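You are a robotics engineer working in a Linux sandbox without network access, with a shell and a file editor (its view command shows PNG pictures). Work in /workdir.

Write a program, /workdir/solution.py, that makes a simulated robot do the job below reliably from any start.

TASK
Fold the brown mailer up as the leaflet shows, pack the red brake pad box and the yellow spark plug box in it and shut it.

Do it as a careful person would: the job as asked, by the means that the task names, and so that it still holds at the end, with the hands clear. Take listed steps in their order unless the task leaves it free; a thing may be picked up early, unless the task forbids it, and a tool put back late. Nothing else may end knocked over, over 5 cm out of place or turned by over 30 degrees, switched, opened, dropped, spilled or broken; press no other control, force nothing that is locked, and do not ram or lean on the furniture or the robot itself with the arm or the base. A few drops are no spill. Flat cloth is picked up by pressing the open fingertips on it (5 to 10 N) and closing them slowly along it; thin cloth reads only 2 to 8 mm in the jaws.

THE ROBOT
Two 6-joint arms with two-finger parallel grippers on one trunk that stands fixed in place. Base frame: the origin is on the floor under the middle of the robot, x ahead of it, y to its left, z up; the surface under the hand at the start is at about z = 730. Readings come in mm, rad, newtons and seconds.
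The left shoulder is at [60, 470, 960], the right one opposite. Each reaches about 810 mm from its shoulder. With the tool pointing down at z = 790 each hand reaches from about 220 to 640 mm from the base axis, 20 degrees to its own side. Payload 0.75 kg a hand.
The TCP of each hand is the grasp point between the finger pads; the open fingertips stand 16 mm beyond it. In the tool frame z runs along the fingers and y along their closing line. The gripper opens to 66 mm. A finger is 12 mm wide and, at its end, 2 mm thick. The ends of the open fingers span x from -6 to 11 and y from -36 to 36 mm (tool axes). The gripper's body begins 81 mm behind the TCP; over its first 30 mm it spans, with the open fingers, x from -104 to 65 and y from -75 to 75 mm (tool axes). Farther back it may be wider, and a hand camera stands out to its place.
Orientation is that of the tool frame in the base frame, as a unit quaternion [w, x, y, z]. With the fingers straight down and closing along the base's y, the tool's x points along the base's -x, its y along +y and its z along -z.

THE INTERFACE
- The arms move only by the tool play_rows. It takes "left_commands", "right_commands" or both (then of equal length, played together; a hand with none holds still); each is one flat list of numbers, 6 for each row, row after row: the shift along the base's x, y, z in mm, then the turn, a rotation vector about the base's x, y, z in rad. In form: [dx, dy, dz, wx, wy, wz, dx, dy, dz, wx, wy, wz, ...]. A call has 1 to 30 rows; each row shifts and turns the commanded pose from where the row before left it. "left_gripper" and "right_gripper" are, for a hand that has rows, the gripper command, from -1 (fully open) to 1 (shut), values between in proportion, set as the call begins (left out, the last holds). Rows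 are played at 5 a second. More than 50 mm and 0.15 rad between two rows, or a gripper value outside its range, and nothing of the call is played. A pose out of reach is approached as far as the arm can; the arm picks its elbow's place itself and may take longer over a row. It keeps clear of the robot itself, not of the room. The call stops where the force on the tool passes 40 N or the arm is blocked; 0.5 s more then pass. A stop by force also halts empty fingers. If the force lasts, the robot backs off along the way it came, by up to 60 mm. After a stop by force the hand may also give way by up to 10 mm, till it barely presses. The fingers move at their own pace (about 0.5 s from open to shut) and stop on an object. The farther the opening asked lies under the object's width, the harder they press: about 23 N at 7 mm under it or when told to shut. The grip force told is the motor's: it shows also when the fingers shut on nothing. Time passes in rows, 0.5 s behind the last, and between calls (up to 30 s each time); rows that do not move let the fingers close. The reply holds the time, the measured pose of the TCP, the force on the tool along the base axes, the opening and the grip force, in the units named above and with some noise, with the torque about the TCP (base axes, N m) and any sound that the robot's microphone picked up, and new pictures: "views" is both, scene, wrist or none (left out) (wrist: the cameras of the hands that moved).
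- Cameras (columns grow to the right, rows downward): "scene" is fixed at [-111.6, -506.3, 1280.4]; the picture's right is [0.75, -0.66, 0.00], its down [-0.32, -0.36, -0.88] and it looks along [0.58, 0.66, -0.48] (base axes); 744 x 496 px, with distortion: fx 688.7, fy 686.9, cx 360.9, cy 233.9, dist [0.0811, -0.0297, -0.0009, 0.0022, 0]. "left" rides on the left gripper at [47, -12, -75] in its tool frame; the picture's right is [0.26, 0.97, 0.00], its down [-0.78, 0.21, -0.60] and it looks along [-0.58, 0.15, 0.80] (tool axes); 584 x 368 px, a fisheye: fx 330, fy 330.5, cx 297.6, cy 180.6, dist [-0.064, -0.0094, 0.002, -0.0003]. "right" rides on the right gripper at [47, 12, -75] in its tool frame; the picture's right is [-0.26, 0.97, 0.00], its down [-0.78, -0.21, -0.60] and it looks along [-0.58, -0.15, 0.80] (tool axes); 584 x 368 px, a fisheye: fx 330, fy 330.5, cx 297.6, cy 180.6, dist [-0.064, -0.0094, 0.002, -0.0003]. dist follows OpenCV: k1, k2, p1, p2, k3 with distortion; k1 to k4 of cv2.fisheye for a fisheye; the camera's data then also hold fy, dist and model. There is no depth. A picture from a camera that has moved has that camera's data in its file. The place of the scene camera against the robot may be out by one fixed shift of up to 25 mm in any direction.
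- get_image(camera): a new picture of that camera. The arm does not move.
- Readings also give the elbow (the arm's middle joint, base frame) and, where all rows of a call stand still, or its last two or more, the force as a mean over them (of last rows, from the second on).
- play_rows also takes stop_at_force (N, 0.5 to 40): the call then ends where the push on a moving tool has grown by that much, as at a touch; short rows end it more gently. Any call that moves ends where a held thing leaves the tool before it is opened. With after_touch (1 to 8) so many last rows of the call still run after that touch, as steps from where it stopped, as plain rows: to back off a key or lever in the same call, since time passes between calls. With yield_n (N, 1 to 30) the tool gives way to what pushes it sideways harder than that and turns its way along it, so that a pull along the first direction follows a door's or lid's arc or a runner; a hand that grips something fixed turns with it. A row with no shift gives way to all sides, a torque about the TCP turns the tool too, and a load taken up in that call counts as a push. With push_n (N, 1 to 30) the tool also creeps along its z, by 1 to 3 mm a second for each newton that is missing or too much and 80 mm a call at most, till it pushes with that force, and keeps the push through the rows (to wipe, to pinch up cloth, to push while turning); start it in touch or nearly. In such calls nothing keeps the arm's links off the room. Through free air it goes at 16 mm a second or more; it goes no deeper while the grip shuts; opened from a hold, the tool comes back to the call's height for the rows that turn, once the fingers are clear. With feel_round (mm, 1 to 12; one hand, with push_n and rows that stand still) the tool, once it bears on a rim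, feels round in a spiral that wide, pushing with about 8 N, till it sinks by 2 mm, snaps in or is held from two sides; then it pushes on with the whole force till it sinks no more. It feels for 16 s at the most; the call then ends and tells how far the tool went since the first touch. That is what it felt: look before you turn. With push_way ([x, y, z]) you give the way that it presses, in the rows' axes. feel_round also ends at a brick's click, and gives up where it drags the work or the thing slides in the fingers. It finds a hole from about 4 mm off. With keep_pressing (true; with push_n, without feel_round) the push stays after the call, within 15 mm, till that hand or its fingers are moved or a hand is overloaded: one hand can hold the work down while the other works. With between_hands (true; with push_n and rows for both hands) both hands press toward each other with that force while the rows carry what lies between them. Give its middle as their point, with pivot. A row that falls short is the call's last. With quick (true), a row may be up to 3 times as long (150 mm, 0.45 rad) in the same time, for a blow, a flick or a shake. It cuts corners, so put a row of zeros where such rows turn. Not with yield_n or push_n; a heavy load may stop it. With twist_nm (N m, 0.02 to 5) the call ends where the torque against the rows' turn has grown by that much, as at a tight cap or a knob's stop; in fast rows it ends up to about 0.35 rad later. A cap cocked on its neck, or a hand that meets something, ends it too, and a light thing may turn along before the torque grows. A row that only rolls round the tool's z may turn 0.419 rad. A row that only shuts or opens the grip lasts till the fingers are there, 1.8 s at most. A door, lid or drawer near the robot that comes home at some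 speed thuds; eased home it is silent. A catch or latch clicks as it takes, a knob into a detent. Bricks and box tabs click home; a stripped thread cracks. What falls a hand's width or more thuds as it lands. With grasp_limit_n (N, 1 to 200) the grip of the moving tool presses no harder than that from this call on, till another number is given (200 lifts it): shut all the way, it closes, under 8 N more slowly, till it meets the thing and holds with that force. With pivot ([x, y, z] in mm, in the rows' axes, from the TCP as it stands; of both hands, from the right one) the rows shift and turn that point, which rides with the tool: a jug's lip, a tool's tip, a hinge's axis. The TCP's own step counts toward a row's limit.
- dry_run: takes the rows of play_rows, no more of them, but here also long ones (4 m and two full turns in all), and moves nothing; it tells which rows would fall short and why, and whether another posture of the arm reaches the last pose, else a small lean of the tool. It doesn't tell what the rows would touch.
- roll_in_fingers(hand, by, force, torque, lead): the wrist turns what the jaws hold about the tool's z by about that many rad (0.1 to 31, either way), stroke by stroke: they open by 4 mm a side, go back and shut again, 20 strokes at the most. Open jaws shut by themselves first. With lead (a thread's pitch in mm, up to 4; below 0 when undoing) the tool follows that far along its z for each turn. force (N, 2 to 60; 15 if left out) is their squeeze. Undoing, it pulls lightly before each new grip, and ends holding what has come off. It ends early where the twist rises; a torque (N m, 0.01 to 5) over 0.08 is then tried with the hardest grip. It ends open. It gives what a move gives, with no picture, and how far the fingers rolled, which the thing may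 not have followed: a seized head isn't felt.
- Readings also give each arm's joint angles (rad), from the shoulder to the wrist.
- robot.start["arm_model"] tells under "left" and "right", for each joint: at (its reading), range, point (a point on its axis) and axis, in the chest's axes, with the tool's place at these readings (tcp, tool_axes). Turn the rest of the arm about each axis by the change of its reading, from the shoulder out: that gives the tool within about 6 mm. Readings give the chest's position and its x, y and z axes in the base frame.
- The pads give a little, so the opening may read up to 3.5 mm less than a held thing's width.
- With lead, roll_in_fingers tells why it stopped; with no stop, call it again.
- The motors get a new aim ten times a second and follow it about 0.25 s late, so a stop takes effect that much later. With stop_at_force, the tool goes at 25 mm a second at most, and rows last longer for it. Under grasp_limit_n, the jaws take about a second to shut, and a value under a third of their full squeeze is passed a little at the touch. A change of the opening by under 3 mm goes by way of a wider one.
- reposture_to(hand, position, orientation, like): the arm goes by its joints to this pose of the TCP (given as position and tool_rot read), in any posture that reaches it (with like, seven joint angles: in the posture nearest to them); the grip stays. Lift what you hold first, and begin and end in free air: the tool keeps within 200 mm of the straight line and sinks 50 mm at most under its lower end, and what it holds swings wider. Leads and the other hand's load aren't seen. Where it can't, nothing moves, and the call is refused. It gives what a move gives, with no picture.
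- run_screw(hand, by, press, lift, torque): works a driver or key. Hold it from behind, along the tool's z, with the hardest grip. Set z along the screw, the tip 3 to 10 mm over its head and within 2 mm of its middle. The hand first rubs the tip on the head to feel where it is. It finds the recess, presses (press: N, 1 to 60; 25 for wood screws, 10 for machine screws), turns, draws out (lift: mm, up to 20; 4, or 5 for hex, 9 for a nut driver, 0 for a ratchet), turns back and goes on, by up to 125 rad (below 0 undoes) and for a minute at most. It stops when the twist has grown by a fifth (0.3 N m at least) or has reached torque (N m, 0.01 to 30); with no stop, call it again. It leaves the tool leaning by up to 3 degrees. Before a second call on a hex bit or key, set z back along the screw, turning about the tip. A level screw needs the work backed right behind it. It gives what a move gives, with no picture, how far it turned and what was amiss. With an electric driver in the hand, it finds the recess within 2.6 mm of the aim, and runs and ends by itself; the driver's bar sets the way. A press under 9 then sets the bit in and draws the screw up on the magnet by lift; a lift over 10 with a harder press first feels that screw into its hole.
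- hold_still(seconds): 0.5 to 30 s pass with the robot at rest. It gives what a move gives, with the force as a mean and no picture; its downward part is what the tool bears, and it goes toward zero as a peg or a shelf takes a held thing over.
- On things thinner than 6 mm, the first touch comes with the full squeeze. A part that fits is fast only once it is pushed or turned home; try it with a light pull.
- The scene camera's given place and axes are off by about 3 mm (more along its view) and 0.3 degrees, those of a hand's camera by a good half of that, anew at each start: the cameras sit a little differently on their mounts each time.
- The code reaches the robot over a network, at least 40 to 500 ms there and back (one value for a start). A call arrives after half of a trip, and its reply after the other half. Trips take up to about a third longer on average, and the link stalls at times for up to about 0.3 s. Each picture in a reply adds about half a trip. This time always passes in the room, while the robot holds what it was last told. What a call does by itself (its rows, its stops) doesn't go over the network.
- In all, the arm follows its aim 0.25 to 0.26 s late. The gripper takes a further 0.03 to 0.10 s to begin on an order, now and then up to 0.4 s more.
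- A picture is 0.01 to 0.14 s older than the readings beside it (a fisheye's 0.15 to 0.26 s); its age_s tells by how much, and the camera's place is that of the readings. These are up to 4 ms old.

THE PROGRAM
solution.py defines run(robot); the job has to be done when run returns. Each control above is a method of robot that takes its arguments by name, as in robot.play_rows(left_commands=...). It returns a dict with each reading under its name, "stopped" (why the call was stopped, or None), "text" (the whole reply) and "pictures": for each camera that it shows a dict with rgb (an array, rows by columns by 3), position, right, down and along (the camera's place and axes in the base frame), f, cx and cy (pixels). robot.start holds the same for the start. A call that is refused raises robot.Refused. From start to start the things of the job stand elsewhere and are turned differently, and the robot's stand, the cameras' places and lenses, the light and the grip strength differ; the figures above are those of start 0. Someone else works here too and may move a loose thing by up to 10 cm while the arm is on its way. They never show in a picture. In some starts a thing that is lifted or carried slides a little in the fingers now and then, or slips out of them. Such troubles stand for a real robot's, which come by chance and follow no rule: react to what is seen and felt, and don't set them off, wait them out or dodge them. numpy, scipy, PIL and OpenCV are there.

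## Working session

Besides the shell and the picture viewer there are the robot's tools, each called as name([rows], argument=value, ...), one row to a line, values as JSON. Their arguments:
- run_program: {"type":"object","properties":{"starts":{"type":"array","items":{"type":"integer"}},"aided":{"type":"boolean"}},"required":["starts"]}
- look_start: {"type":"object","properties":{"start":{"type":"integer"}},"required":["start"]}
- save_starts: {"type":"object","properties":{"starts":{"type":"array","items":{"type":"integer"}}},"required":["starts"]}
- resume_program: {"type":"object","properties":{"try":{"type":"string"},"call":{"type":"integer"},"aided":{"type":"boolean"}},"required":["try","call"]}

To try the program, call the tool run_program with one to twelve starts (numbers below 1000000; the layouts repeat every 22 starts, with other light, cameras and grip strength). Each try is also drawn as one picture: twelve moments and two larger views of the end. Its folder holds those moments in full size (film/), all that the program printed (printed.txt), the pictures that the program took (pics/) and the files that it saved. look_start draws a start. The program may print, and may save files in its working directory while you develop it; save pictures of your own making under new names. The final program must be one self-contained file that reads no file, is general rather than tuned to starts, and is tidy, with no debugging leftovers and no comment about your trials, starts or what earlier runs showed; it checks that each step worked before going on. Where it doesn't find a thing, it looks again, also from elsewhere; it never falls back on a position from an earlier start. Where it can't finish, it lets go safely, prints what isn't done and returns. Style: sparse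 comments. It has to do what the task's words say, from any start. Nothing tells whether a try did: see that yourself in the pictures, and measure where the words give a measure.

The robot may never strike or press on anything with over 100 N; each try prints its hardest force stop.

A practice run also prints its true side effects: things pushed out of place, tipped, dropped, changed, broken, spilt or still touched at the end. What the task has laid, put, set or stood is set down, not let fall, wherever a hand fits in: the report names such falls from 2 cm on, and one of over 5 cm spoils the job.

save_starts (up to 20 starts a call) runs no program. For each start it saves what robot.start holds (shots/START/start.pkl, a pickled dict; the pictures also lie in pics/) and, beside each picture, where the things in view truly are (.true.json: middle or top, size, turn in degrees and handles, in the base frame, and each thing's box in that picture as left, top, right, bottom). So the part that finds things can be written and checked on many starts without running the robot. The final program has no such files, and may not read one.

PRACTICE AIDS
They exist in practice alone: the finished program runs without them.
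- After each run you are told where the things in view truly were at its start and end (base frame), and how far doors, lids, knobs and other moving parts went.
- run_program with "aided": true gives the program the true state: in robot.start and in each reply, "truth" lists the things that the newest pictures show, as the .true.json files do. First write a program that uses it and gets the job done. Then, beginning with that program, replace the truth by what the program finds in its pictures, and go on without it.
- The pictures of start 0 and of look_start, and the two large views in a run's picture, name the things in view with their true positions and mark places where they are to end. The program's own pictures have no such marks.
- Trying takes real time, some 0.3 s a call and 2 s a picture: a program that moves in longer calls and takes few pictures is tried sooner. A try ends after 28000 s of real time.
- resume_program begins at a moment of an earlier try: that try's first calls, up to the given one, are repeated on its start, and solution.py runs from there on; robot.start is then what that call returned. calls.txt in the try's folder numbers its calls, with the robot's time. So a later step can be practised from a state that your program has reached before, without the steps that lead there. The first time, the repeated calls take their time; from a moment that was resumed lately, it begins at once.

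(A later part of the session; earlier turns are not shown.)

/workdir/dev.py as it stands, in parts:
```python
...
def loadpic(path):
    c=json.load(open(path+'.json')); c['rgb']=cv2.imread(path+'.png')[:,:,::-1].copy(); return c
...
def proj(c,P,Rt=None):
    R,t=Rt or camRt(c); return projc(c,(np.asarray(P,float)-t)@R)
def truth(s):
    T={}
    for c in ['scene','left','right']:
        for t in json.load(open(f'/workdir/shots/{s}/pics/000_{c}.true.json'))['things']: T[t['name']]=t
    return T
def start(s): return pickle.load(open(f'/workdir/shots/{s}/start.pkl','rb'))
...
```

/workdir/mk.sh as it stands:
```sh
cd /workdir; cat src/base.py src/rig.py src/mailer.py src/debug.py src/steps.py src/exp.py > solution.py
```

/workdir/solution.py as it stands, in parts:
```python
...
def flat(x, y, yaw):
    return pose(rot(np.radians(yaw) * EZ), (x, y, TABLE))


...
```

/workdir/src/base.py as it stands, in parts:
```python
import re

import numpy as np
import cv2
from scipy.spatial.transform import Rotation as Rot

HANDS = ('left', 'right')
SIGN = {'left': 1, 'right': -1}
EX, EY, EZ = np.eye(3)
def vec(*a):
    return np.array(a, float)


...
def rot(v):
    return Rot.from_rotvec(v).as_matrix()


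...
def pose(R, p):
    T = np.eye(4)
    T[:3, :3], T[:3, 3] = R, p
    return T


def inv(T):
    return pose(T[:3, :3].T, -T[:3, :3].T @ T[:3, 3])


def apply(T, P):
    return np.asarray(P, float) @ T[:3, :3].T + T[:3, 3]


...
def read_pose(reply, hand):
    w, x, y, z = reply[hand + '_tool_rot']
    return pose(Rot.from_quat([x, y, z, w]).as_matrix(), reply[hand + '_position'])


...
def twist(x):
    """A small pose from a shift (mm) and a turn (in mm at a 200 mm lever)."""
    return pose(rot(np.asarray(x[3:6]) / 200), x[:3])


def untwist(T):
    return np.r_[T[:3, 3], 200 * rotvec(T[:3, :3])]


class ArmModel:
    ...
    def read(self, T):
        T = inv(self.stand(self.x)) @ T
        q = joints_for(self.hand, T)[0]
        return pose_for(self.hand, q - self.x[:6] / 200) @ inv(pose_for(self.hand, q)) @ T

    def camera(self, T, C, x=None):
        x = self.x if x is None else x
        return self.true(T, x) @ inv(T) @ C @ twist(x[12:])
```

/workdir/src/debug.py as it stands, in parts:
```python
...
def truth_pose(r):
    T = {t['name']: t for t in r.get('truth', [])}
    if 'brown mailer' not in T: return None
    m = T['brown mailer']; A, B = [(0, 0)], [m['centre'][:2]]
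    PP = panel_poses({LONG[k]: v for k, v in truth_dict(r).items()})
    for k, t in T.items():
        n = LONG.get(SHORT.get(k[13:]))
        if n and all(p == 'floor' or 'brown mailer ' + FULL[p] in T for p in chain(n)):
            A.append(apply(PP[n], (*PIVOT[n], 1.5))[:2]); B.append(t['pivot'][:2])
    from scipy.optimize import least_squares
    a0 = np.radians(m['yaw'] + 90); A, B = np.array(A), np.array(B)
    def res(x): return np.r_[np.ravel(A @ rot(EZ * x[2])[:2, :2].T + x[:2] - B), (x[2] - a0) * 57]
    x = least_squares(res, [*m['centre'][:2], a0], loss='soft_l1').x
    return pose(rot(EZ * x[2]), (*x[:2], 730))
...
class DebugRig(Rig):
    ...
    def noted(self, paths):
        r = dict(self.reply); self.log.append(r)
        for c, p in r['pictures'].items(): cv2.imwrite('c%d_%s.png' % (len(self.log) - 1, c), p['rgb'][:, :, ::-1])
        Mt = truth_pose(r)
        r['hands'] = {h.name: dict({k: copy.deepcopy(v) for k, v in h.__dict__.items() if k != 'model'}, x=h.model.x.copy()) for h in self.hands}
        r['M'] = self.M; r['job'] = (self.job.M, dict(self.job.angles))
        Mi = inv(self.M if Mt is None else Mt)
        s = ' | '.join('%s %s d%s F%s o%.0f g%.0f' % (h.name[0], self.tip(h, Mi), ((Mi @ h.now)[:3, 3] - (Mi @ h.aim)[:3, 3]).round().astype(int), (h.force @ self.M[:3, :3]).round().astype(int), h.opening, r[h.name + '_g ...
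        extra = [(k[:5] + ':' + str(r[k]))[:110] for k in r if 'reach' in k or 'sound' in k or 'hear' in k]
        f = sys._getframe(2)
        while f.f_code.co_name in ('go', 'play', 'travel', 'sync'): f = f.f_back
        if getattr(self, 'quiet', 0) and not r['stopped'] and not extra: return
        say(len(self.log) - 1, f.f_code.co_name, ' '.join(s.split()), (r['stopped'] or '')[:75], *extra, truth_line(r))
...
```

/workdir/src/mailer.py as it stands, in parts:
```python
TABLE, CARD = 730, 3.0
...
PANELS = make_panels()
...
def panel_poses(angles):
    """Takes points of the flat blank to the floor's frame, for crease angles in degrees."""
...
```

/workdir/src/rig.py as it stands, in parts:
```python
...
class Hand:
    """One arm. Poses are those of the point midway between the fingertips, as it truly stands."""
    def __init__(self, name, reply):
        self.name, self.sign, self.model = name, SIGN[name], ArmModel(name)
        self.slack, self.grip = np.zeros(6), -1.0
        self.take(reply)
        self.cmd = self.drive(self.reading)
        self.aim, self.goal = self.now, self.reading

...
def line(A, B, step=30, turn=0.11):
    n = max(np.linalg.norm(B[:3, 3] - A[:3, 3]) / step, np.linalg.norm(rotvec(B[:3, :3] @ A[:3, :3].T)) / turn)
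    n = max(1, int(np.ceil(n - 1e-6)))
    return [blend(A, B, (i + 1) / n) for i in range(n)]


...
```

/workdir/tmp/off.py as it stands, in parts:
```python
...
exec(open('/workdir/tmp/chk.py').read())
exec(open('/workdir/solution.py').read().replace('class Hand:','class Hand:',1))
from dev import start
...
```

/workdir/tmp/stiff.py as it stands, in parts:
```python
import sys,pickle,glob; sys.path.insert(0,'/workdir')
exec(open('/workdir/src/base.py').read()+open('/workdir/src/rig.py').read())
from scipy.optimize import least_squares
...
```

View /workdir/tmp/a.png

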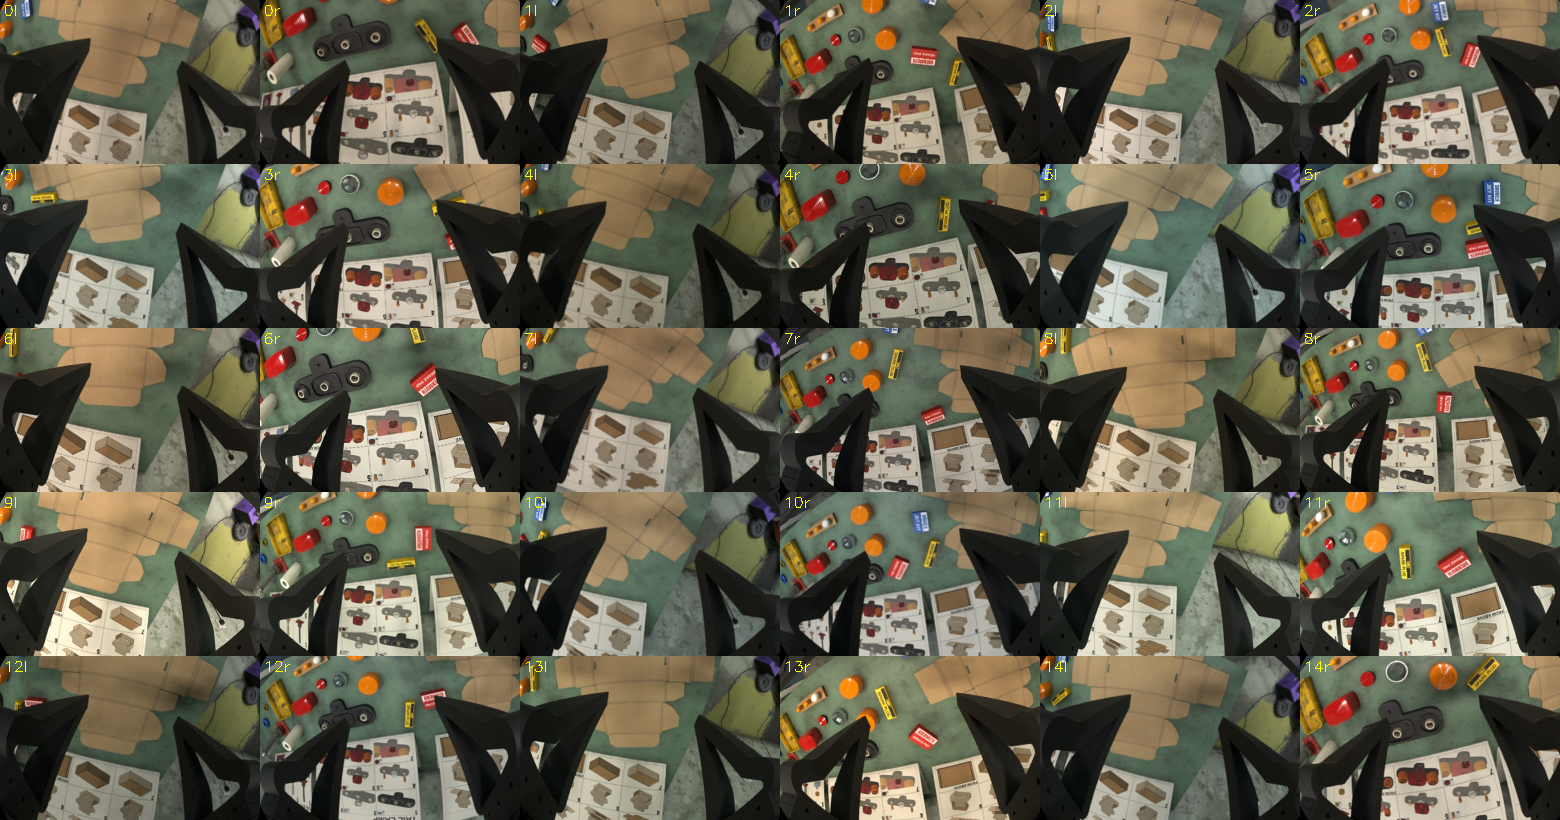

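```bash
cd /workdir && cat > tmp/t.py <<'E'
import cv2,numpy as np,sys
sys.path.insert(0,'/workdir')
from dev import *
np.set_printoptions(precision=2,suppress=True,linewidth=200)
H=np.zeros((300,400)); rows=[]
for s in range(22):
    r=start(s); o=''
    for h in ('left','right'):
        f=cv2.GaussianBlur(r['pictures'][h]['rgb'].astype(np.float32),(0,0),1.2)+4
        a,b,l=np.log(f[...,0]/f[...,1]),np.log(f[...,2]/f[...,1]),f.mean(2)
        m=(l>45)
        def mode(m):
            hh,x,y=np.histogram2d(a[m],b[m],bins=(200,200),range=((-1,1),(-1,1))); hh=cv2.GaussianBlur(hh,(0,0),2); i,j=np.unravel_index(hh.argmax(),hh.shape); return np.array([x[i],y[j]])+.005
        t=mode(m&(a-b*.5<-.06)&(a<-.05)); near=m&(np.hypot(a-t[0],b-t[1])<.04)
        c=mode(m&(a-t[0]>.3)&(b-t[1]<-.1)&(a-t[0]<.6)); nc=m&(np.hypot(a-c[0],b-c[1])<.04)
        o+=' table%s %d card%s %d dark %d|'%(t,np.median(l[near]),c-t,np.median(l[nc]),np.median(l[300:,:60]))
        H+=np.histogram2d((b-t[1])[m],(a-t[0])[m],bins=(300,400),range=((-2,1),(-1.5,2.5)))[0]
    print(s,o)
im=np.log1p(H); im=(im/im.max()*255).astype(np.uint8); im=cv2.applyColorMap(cv2.resize(im,None,fx=2.5,fy=2.5),cv2.COLORMAP_TURBO)
for v in np.arange(-1.5,2.5,.5): cv2.putText(im,'%.1f'%v,(int((v+1.5)*250),740),0,.5,(255,255,255)); cv2.line(im,(int((v+1.5)*250),0),(int((v+1.5)*250),750),(90,90,90))
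for v in np.arange(-2,1,.5): cv2.putText(im,'%.1f'%v,(0,int((v+2)*250)),0,.5,(255,255,255)); cv2.line(im,(0,int((v+2)*250)),(1000,int((v+2)*250)),(90,90,90))
cv2.imwrite('/workdir/tmp/a.png',im)
E
python3 tmp/t.py
```

```text
0  table[-0.17 -0.21] 90 card[ 0.4  -0.12] 122 dark 24| table[-0.17 -0.22] 87 card[ 0.39 -0.12] 118 dark 32|
1  table[-0.18 -0.21] 80 card[ 0.39 -0.14] 116 dark 17| table[-0.19  0.05] 53 card[ 0.41 -0.42] 112 dark 28|
2  table[-0.17 -0.18] 97 card[ 0.37 -0.13] 142 dark 22| table[-0.16 -0.18] 105 card[ 0.37 -0.13] 130 dark 25|
3  table[-0.2  -0.16] 99 card[ 0.36 -0.14] 144 dark 26| table[-0.16 -0.2 ] 111 card[ 0.36 -0.12] 132 dark 34|
4  table[-0.19 -0.24] 75 card[ 0.39 -0.12] 110 dark 17| table[-0.17 -0.21] 83 card[ 0.35 -0.13] 116 dark 23|
5  table[-0.11 -0.04] 131 card[ 0.44 -0.1 ] 61 dark 31| table[-0.2  -0.16] 99 card[ 0.34 -0.11] 144 dark 34|
6  table[-0.18 -0.24] 84 card[ 0.42 -0.11] 140 dark 23| table[-0.16 -0.19] 110 card[ 0.34 -0.13] 148 dark 39|
7  table[-0.16 -0.18] 94 card[ 0.38 -0.13] 119 dark 20| table[-0.16 -0.17] 97 card[ 0.36 -0.13] 107 dark 35|
8  table[-0.18 -0.24] 94 card[ 0.4  -0.13] 134 dark 24| table[-0.19 -0.23] 101 card[ 0.39 -0.12] 121 dark 30|
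9  table[-0.18 -0.24] 116 card[ 0.4  -0.12] 156 dark 35| table[-0.18 -0.21] 106 card[ 0.34 -0.13] 135 dark 35|
10  table[-0.21 -0.16] 99 card[ 0.37 -0.13] 129 dark 20| table[-0.17 -0.14] 106 card[ 0.34 -0.14] 111 dark 23|
11  table[-0.2 -0.2] 111 card[ 0.36 -0.13] 146 dark 28| table[-0.17 -0.2 ] 116 card[ 0.33 -0.13] 134 dark 41|
12  table[-0.21 -0.2 ] 72 card[ 0.38 -0.13] 102 dark 17| table[-0.18 -0.16] 99 card[ 0.35 -0.13] 119 dark 28|
13  table[-0.2  -0.22] 90 card[ 0.37 -0.13] 120 dark 20| table[-0.15  0.01] 66 card[ 0.38 -0.4 ] 131 dark 30|
14  table[-0.2  -0.17] 84 card[ 0.37 -0.13] 126 dark 23| table[-0.16 -0.2 ] 101 card[ 0.36 -0.12] 138 dark 32|
15  table[-0.22 -0.12] 96 card[ 0.38 -0.13] 131 dark 24| table[-0.19 -0.11] 97 card[ 0.34 -0.14] 129 dark 35|
16  table[-0.18 -0.16] 90 card[ 0.37 -0.12] 124 dark 21| table[-0.2  -0.16] 111 card[ 0.34 -0.13] 129 dark 31|
17  table[-0.19 -0.23] 91 card[ 0.36 -0.12] 128 dark 21| table[-0.23  0.07] 57 card[ 0.42 -0.44] 139 dark 28|
18  table[-0.2  -0.18] 86 card[ 0.38 -0.13] 119 dark 20| table[-0.18 -0.22] 101 card[ 0.39 -0.12] 120 dark 28|
19  table[-0.22 -0.17] 84 card[ 0.37 -0.13] 127 dark 21| table[-0.17 -0.2 ] 96 card[ 0.35 -0.13] 139 dark 25|
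20  table[-0.2  -0.29] 95 card[ 0.41 -0.12] 149 dark 20| table[-0.19  0.03] 57 card[ 0.42 -0.43] 133 dark 28|
21  table[-0.21 -0.15] 94 card[ 0.37 -0.13] 127 dark 23| table[-0.2  -0.11] 97 card[ 0.34 -0.14] 126 dark 32|
```

View /workdir/tmp/a.png

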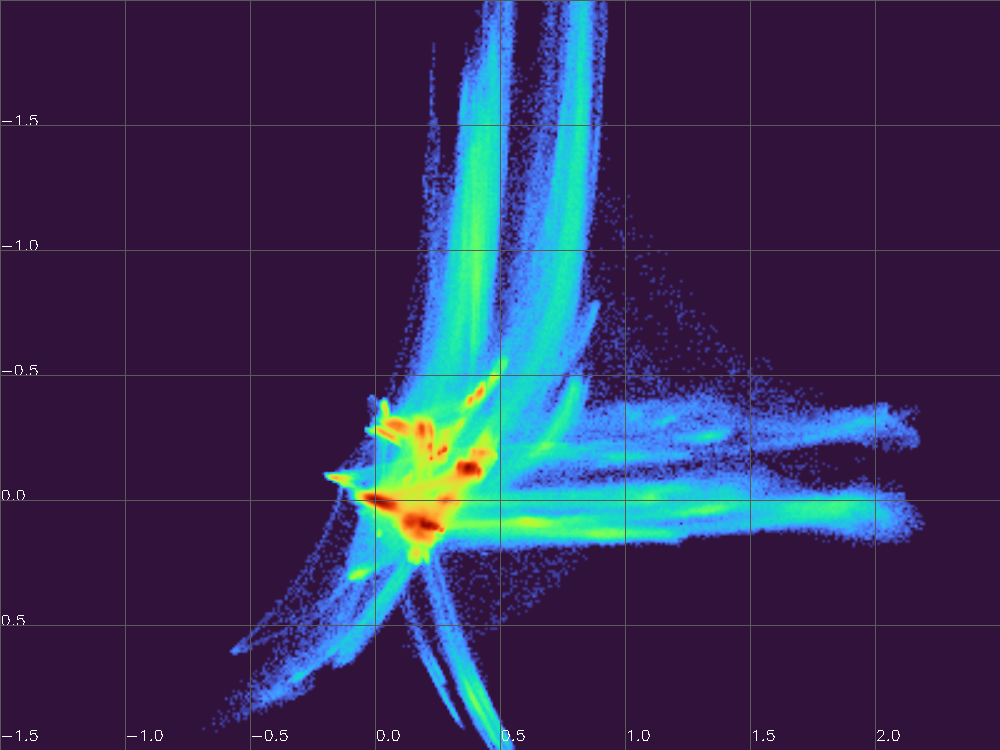

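```bash
cd /workdir && python3 - <<'E'
import cv2,numpy as np
from dev import *
ims=[]
for s in (1,4,7,9,10,11,13,14):
    T=truth(s); c=loadpic(f'shots/{s}/pics/000_right')
    for n in ('red brake pad box','yellow spark plug box'):
        p=proj(c,T[n]['centre']).astype(int); im=np.pad(c['rgb'][:,:,::-1],((70,70),(70,70),(0,0)))
        ims.append(cv2.resize(im[max(0,p[1]+10):p[1]+130,max(0,p[0]+10):p[0]+130],(200,200),interpolation=cv2.INTER_CUBIC))
a=np.vstack([np.hstack(ims[i:i+8]) for i in (0,8)])
b=np.hstack([cv2.resize(cv2.imread(f'shots/{s}/pics/000_left.png'),(800,504)) for s in (9,12)])
cv2.imwrite('tmp/a.png',np.vstack([a,b]))
print(T['red brake pad box'])
E
```

```text
{'name': 'red brake pad box', 'centre': [581.0, -228.0, 741.0], 'size': [46.0, 70.0, 22.0], 'yaw': -62.0, 'tilt': 0, 'foot_top_z': [730.0, 752.0]}
```

View /workdir/tmp/a.png

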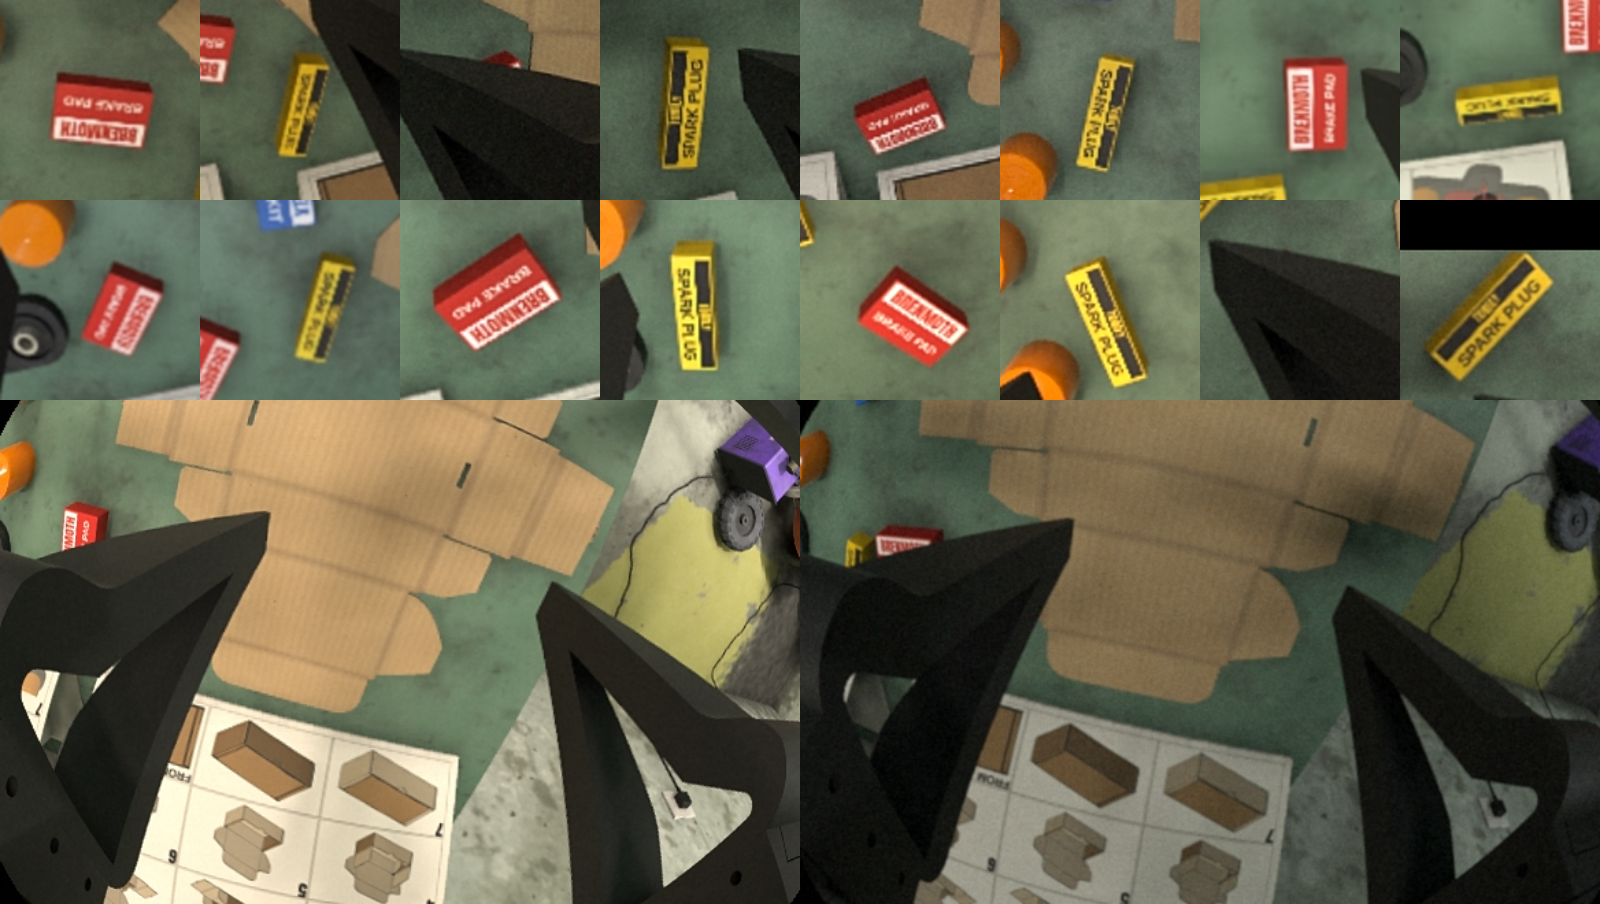

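```bash
cd /workdir
cat > src/vision.py <<'E'


def rim_of(name, step=6):
    """Points along a panel's outline with the way along it and the way out of it."""
    corners = vec(*PANELS[name][3])
    turn = np.sign(cv2.contourArea(corners.astype(np.float32), True))
    rim = []
    for a, b in zip(corners, np.roll(corners, -1, 0)):
        length = np.linalg.norm(b - a)
        n, way = int(length / step), (b - a) / length
        rim += [(*(a + way * length * (i + 0.5) / n), *way, turn * way[1], -turn * way[0]) for i in range(n) if length > 8]
    return np.array(rim).reshape(-1, 3, 2)


def contour_of(name, step=25):
    corners = vec(*PANELS[name][3])
    return np.vstack([np.linspace(a, b, int(np.linalg.norm(b - a) / step) + 1, endpoint=False) for a, b in zip(corners, np.roll(corners, -1, 0))])


def raised(P, z):
    return np.c_[P, np.full(len(P), z)]


RIM = np.vstack([rim_of(name) for name in PANELS])
RIM_PANEL = np.concatenate([[i] * len(rim_of(name)) for i, name in enumerate(PANELS)])
CONTOURS = [(name, raised(contour_of(name), z)) for name in PANELS for z in (0, CARD / 2, CARD)]


def placed(M, angles, points, panels):
    T = (M @ np.array(list(panel_poses(angles).values())))[panels]
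    return np.einsum('nij,nj->ni', T[:, :3, :3], points) + T[:, :3, 3]


def contours(angles, every=1):
    poses = panel_poses(angles)
    return [apply(poses[name], P) for name, P in CONTOURS[every // 2::every]]


def sample(image, points):
    return map_coordinates(image, [points[..., 1], points[..., 0]], order=1)


class Shot:
    """A picture from a hand's camera, sorted into table, card and the rest by colour relative to the table's."""

    def __init__(self, hand, picture):
        self.hand, self.reading, self.lens = hand, hand.reading, picture
        u, _, vt = np.linalg.svd(np.transpose([picture[k] for k in ('right', 'down', 'along')]))
        self.given = pose(u @ vt, picture['position'])
        self.camera = hand.model.camera(self.reading, self.given)
        rgb = cv2.GaussianBlur(picture['rgb'].astype(np.float32), (0, 0), 0.8) + 4
        a, b, self.light = np.log(rgb[..., 0] / rgb[..., 1]), np.log(rgb[..., 2] / rgb[..., 1]), rgb.mean(2)
        counts, aa, bb = np.histogram2d(a[self.light > 55], b[self.light > 55], (22, 34), ((-0.31, -0.09), (-0.4, -0.06)))
        i, j = np.unravel_index(cv2.GaussianBlur(counts, (0, 0), 2).argmax(), counts.shape)
        near = (np.hypot(a - aa[i], b - bb[j]) < 0.05) & (self.light > 55)
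        if near.sum() > 5000:
            hand.green = [np.median(x[near]) for x in (a, b, self.light)]
        a, b = self.a, self.b = a - hand.green[0], b - hand.green[1]
        self.lit = self.light > 0.42 * hand.green[2]
        self.table = self.lit & (a < 0.09) & (abs(b - 0.25 * a) < 0.085)
        self.card = (self.light > 0.25 * hand.green[2]) & (a > 0.26) & (a < 0.72) & (b < 0.04 - 0.3 * a) & (b > 0.08 - 1.15 * a)
        self.clear = ~self.card & (self.table | (self.light > 0.65 * hand.green[2]) & (a < 0.26))
        self.evidence = cv2.GaussianBlur(self.card.astype(np.float32) - self.clear, (0, 0), 0.8)
        self.coarse = cv2.resize(self.evidence, None, fx=0.25, fy=0.25, interpolation=cv2.INTER_AREA)
        self.warmth = rgb[..., 0] - (rgb[..., 1] + rgb[..., 2]) / 2

    def project(self, P, camera=None):
        Q, lens = apply(inv(self.camera if camera is None else camera), P), self.lens
        r = np.hypot(Q[..., 0], Q[..., 1]) + 1e-9
        angle = np.minimum(np.arctan2(r, Q[..., 2]), 1.7)
        scale = angle * np.polyval([*lens['dist'][3::-1], 1], angle ** 2) / r
        return Q[..., :2] * scale[..., None] * (lens['f'], lens['fy']) + (lens['cx'], lens['cy'])

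    def cover(self, M, outlines, shrink=1):
        mask = np.zeros(np.array(self.light.shape) // shrink, np.uint8)
        points = (self.project(np.vstack(outlines), inv(M) @ self.camera) + 0.5) / shrink - 0.5
        for P in np.split((16 * points).astype(np.int32), np.cumsum([len(P) for P in outlines])[:-1]):
            cv2.fillPoly(mask, [P], 1, shift=4)
        return mask

    def edges(self, M, angles, reach):
        """Pairs points on the mailer's outline with the nearest edge of card; also counts the points in view."""
        at = lambda P, z: self.project(placed(M, angles, raised(P, z), RIM_PANEL))
        middle = at(RIM[:, 0], CARD / 2)
        along, out, up = at(RIM[:, 0] + RIM[:, 1], CARD / 2) - middle, at(RIM[:, 0] + RIM[:, 2], CARD / 2) - middle, at(RIM[:, 0], CARD) - middle
        normal = along[:, ::-1] * (1, -1) / (np.linalg.norm(along, axis=1, keepdims=True) + 1e-9)
        normal *= np.sign((normal * out).sum(1, keepdims=True))
        face = np.sign((normal * up).sum(1))
        start = middle + face[:, None] * up
        cover = self.cover(M, contours(angles)).astype(np.float32)
        free = np.flatnonzero((sample(cover, start + 2.5 * normal) + sample(cover, start + 6 * normal) < 0.3) & (np.linalg.norm(along, axis=1) > 0.25))
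        steps = np.arange(-reach - 3, reach + 3.1, 0.5)
        line = start[free, None] + steps[:, None] * normal[free, None]
        evidence, warmth = sample(self.evidence, line), sample(self.warmth, line)
        drop = (warmth[:, 4:-8] - warmth[:, 8:-4]) * (np.minimum(evidence[:, :-12], -evidence[:, 12:]) > 0.3)
        weight = np.maximum(drop, 0) * np.exp(-(steps[6:-6] / (reach + 4)) ** 2)
        near = weight * (abs(steps[6:-6] - steps[6:-6][weight.argmax(1), None]) <= 1.5)
        found = near.max(1) > 2
        offset = (near ** 2 @ steps[6:-6])[found] / (near ** 2).sum(1)[found]
        seen = np.minimum(abs(evidence[:, len(steps) // 2 - 6]), abs(evidence[:, len(steps) // 2 + 6])) > 0.3
        k = free[found]
        return Edges(raised(RIM[k, 0], CARD / 2 * (1 + face[k])), RIM_PANEL[k], start[k] + offset[:, None] * normal[k], normal[k], RIM_PANEL[free[seen | found]])

    def misses(self, edges, M, angles, camera=None):
        return ((self.project(placed(M, angles, edges.points, edges.panels), camera) - edges.pixels) * edges.normals).sum(1)


Edges = namedtuple('Edges', 'points panels pixels normals seen')


def settle(misses, x, spread, scale, rounds=4):
    """Robust least squares, with x drawn toward zero by its spread. Also gives the information matrix."""
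    for _ in range(rounds):
        r = misses(x)
        J = np.transpose([(misses(x + 0.05 * e) - r) / 0.05 for e in np.eye(len(x))])
        w = 1 / (scale ** 2 + r ** 2)
        H = J.T @ (w[:, None] * J) + np.diag(1.0 / spread ** 2)
        x = x - np.linalg.solve(H, J.T @ (w * r) + x / spread ** 2)
    return x, H


def climb(score, x, steps, halvings=4):
    x, best = vec(*x), score(x)
    for size in 0.5 ** np.arange(halvings):
        while True:
            tries = [x + k * size * step for step in np.diag(steps) for k in (1, -1)]
            scores = [score(t) for t in tries]
            if max(scores) <= best:
                break
            best, x = max(scores), tries[int(np.argmax(scores))]
    return best, x


def overlap(shots, M, outlines):
    return sum(float((shot.cover(M, outlines, 4) * shot.coarse).sum()) for shot in shots)


def search(shots, M, angles, span):
    """The place within span of M where the mailer's shape covers the most card and the least else."""
    outlines = contours(angles, 3)
    score = lambda x: overlap(shots, M @ planar(x), outlines)
    shifts = np.arange(-span, span + 1, 30)
    grid = sorted(product(shifts, shifts, np.arange(-span, span + 1, 40) / 3), key=score)
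    return M @ planar(max((climb(score, x, (12, 12, 5)) for x in grid[-4:]), key=lambda c: c[0])[1])


def resect(shot, M):
    """Where the camera stands against the flat blank, with the information matrix; None if the outline doesn't match."""
    origin = inv(M) @ shot.camera
    x = np.zeros(6)
    for reach in (24, 14, 8, 4, 3):
        shot.camera = M @ origin @ twist(x)
        edges = shot.edges(M, {}, reach)
        if len(edges.points) < 50:
            return None
        x, H = settle(lambda x: shot.misses(edges, M, {}, M @ origin @ twist(x)), x, np.full(6, 30.0), max(0.6, reach / 6))
    if (abs(shot.misses(edges, M, {}, M @ origin @ twist(x))) < 1.2).sum() > 0.65 * len(edges.seen):
        return origin @ twist(x), H
E
python3 - <<'E'
s=open('/workdir/src/base.py').read()
s=s.replace('''import re

import numpy as np
import cv2
''','''import re
from collections import namedtuple
from itertools import product

import cv2
import numpy as np
from scipy.ndimage import map_coordinates
''')
s=s.replace('''def untwist(T):''','''def planar(x):
    """A shift (mm) and a turn (degrees) on the table."""
    return pose(rot(np.radians(x[2]) * EZ), (x[0], x[1], 0))


def untwist(T):''')
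open('/workdir/src/base.py','w').write(s)
s=open('/workdir/src/rig.py').read()
s=s.replace("self.slack, self.grip = np.zeros(6), -1.0","self.slack, self.grip, self.green = np.zeros(6), -1.0, (-0.18, -0.2, 90)")
open('/workdir/src/rig.py','w').write(s)
E
sed -i 's#src/mailer.py src/debug.py#src/mailer.py src/vision.py src/debug.py#' mk.sh; sh mk.sh
cat > tmp/v.py <<'E'
import sys,os,time; sys.path.insert(0,'/workdir'); os.chdir('/workdir/tmp')
exec(open('/workdir/solution.py').read())
from dev import start,truth
def layout(s):
    m=truth(s)['brown mailer']; return flat(*m['centre'][:2],m['yaw']+90)
def draw(shot,M,angles,z=1.5,classes=False):
    im=shot.lens['rgb'][:,:,::-1].copy(); im=(255*(im/255.)**.8).astype(np.uint8)
    if classes: im[shot.card]=(0,140,255); im[shot.clear]=(255,255,255); im[shot.table]=(0,160,0)
    im=cv2.resize(im,None,fx=z,fy=z,interpolation=cv2.INTER_CUBIC)
    if M is not None:
        e=shot.edges(M,angles,3); r=shot.misses(e,M,angles)
        for P in contours(angles,3): cv2.polylines(im,[((shot.project(apply(M,P))+.5)*z*16-8).astype(np.int32)],True,(255,128,0),1,cv2.LINE_AA,4)
        for p,x in zip(e.pixels,r): cv2.circle(im,tuple(((p+.5)*z).astype(int)),1,(0,255,0) if abs(x)<1.2 else (0,0,255),-1)
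    return im
def sheet(ims,cols):
    ims=ims+[np.zeros_like(ims[0])]*(-len(ims)%cols); cv2.imwrite('/workdir/tmp/a.png',np.vstack([np.hstack(ims[i:i+cols]) for i in range(0,len(ims),cols)]))
def xyt(M): return vec(M[0,3],M[1,3],np.degrees(np.arctan2(M[1,0],M[0,0])))
E
cat > tmp/t.py <<'E'
exec(open('/workdir/tmp/v.py').read())
ims=[]
for s in range(22):
    r=start(s); L=Hand('left',r); sh=Shot(L,r['pictures']['left']); t=time.time()
    M=search([sh],flat(320,30,0),{},120); t1=time.time()-t
    o=resect(sh,M); e=sh.edges(M,{},3); res=sh.misses(e,M,{})
    # leaflet foot and table edge in the true frame
    Mt=layout(s); sh.camera=Mt@inv(M)@sh.camera
    X,Y=np.meshgrid(np.arange(450,800),np.arange(-150,150,3)); p=sh.project(np.stack([X,Y,0*X+730],-1))
    ev=sample((sh.table|sh.card).astype(np.float32)-(sh.clear&~sh.table),p).sum(0)
    print(s,xyt(M)-xyt(Mt),o is not None,len(e.points),len(e.seen),'%.2f'%np.median(abs(res)),'t %.1f %.1f'%(t1,time.time()-t-t1),xyt(Mt),'foot',450+np.cumsum(ev).argmax())
    if s in (5,12,20): ims+=[draw(sh,Mt,{},1.2),draw(sh,None,{},1.2,True)]
sheet(ims,2)
E
python3 tmp/t.py
```

```text
0 [13.5  4.5 -0.2] True 132 132 0.06 t 0.1 0.1 [326.  69.  -1.] foot 637
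1 [ 9.5  5.5 -2.6] True 138 138 0.09 t 0.1 0.1 [354.  38.  33.] foot 635
2 [-19.   -9.    1.8] True 128 128 0.09 t 0.1 0.1 [372.  30.  -3.] foot 699
3 [-15.    4.5  -1.3] True 112 112 0.26 t 0.1 0.1 [323. -30.  23.] foot 643
4 [14.  -6.  -0.3] True 117 117 0.15 t 0.1 0.1 [306.  24.  -8.] foot 646
5 [-12.5  -8.5  -4.3] True 108 108 0.13 t 0.1 0.1 [373.  16.  -9.] foot 684
6 [ 9.   0.5 -0.2] True 98 98 0.20 t 0.1 0.1 [251.   7.  11.] foot 601
7 [-14.   -7.5  -3.2] True 127 127 0.11 t 0.1 0.1 [352.  57. -16.] foot 634
8 [-5.   5.5 -2.6] True 133 133 0.11 t 0.1 0.1 [373.  20.  23.] foot 772
9 [ 12.  -21.   -1.6] True 133 133 0.14 t 0.1 0.1 [350.  63.  -4.] foot 636
10 [  8.5 -24.5  -1.7] True 122 122 0.29 t 0.2 0.1 [343.  77. -21.] foot 638
11 [-29.  -27.    4.9] True 126 126 0.09 t 0.1 0.1 [355.  57.  -7.] foot 772
12 [-2.  19.5 -3. ] True 135 135 0.13 t 0.1 0.1 [328. -27.   3.] foot 634
13 [-1.5 -9.   2.6] True 133 133 0.14 t 0.1 0.1 [335.  69.  12.] foot 645
14 [22.  10.5 -3.8] True 131 131 0.07 t 0.1 0.1 [358. -12.   5.] foot 693
15 [ 11.  -10.5  -3.8] True 149 149 0.12 t 0.1 0.1 [378.  48.  19.] foot 646
16 [-10.5  -7.    3.8] True 141 141 0.17 t 0.2 0.1 [353.  85.  12.] foot 649
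17 [-25.   10.5  -2.2] True 165 165 0.14 t 0.2 0.1 [315.  51.  17.] foot 772
18 [ 6.5 -3.5  1.5] True 119 119 0.17 t 0.2 0.1 [366.  47.  15.] foot 758
19 [-2.  -1.5  3.2] True 117 117 0.10 t 0.1 0.1 [292. -18. -18.] foot 753
20 [ 6.5 -6.   0.7] True 131 131 0.14 t 0.1 0.1 [345.  72. -19.] foot 638
21 [-13.    4.    0.5] True 89 89 0.21 t 0.1 0.1 [309.  44.   7.] foot 640
```

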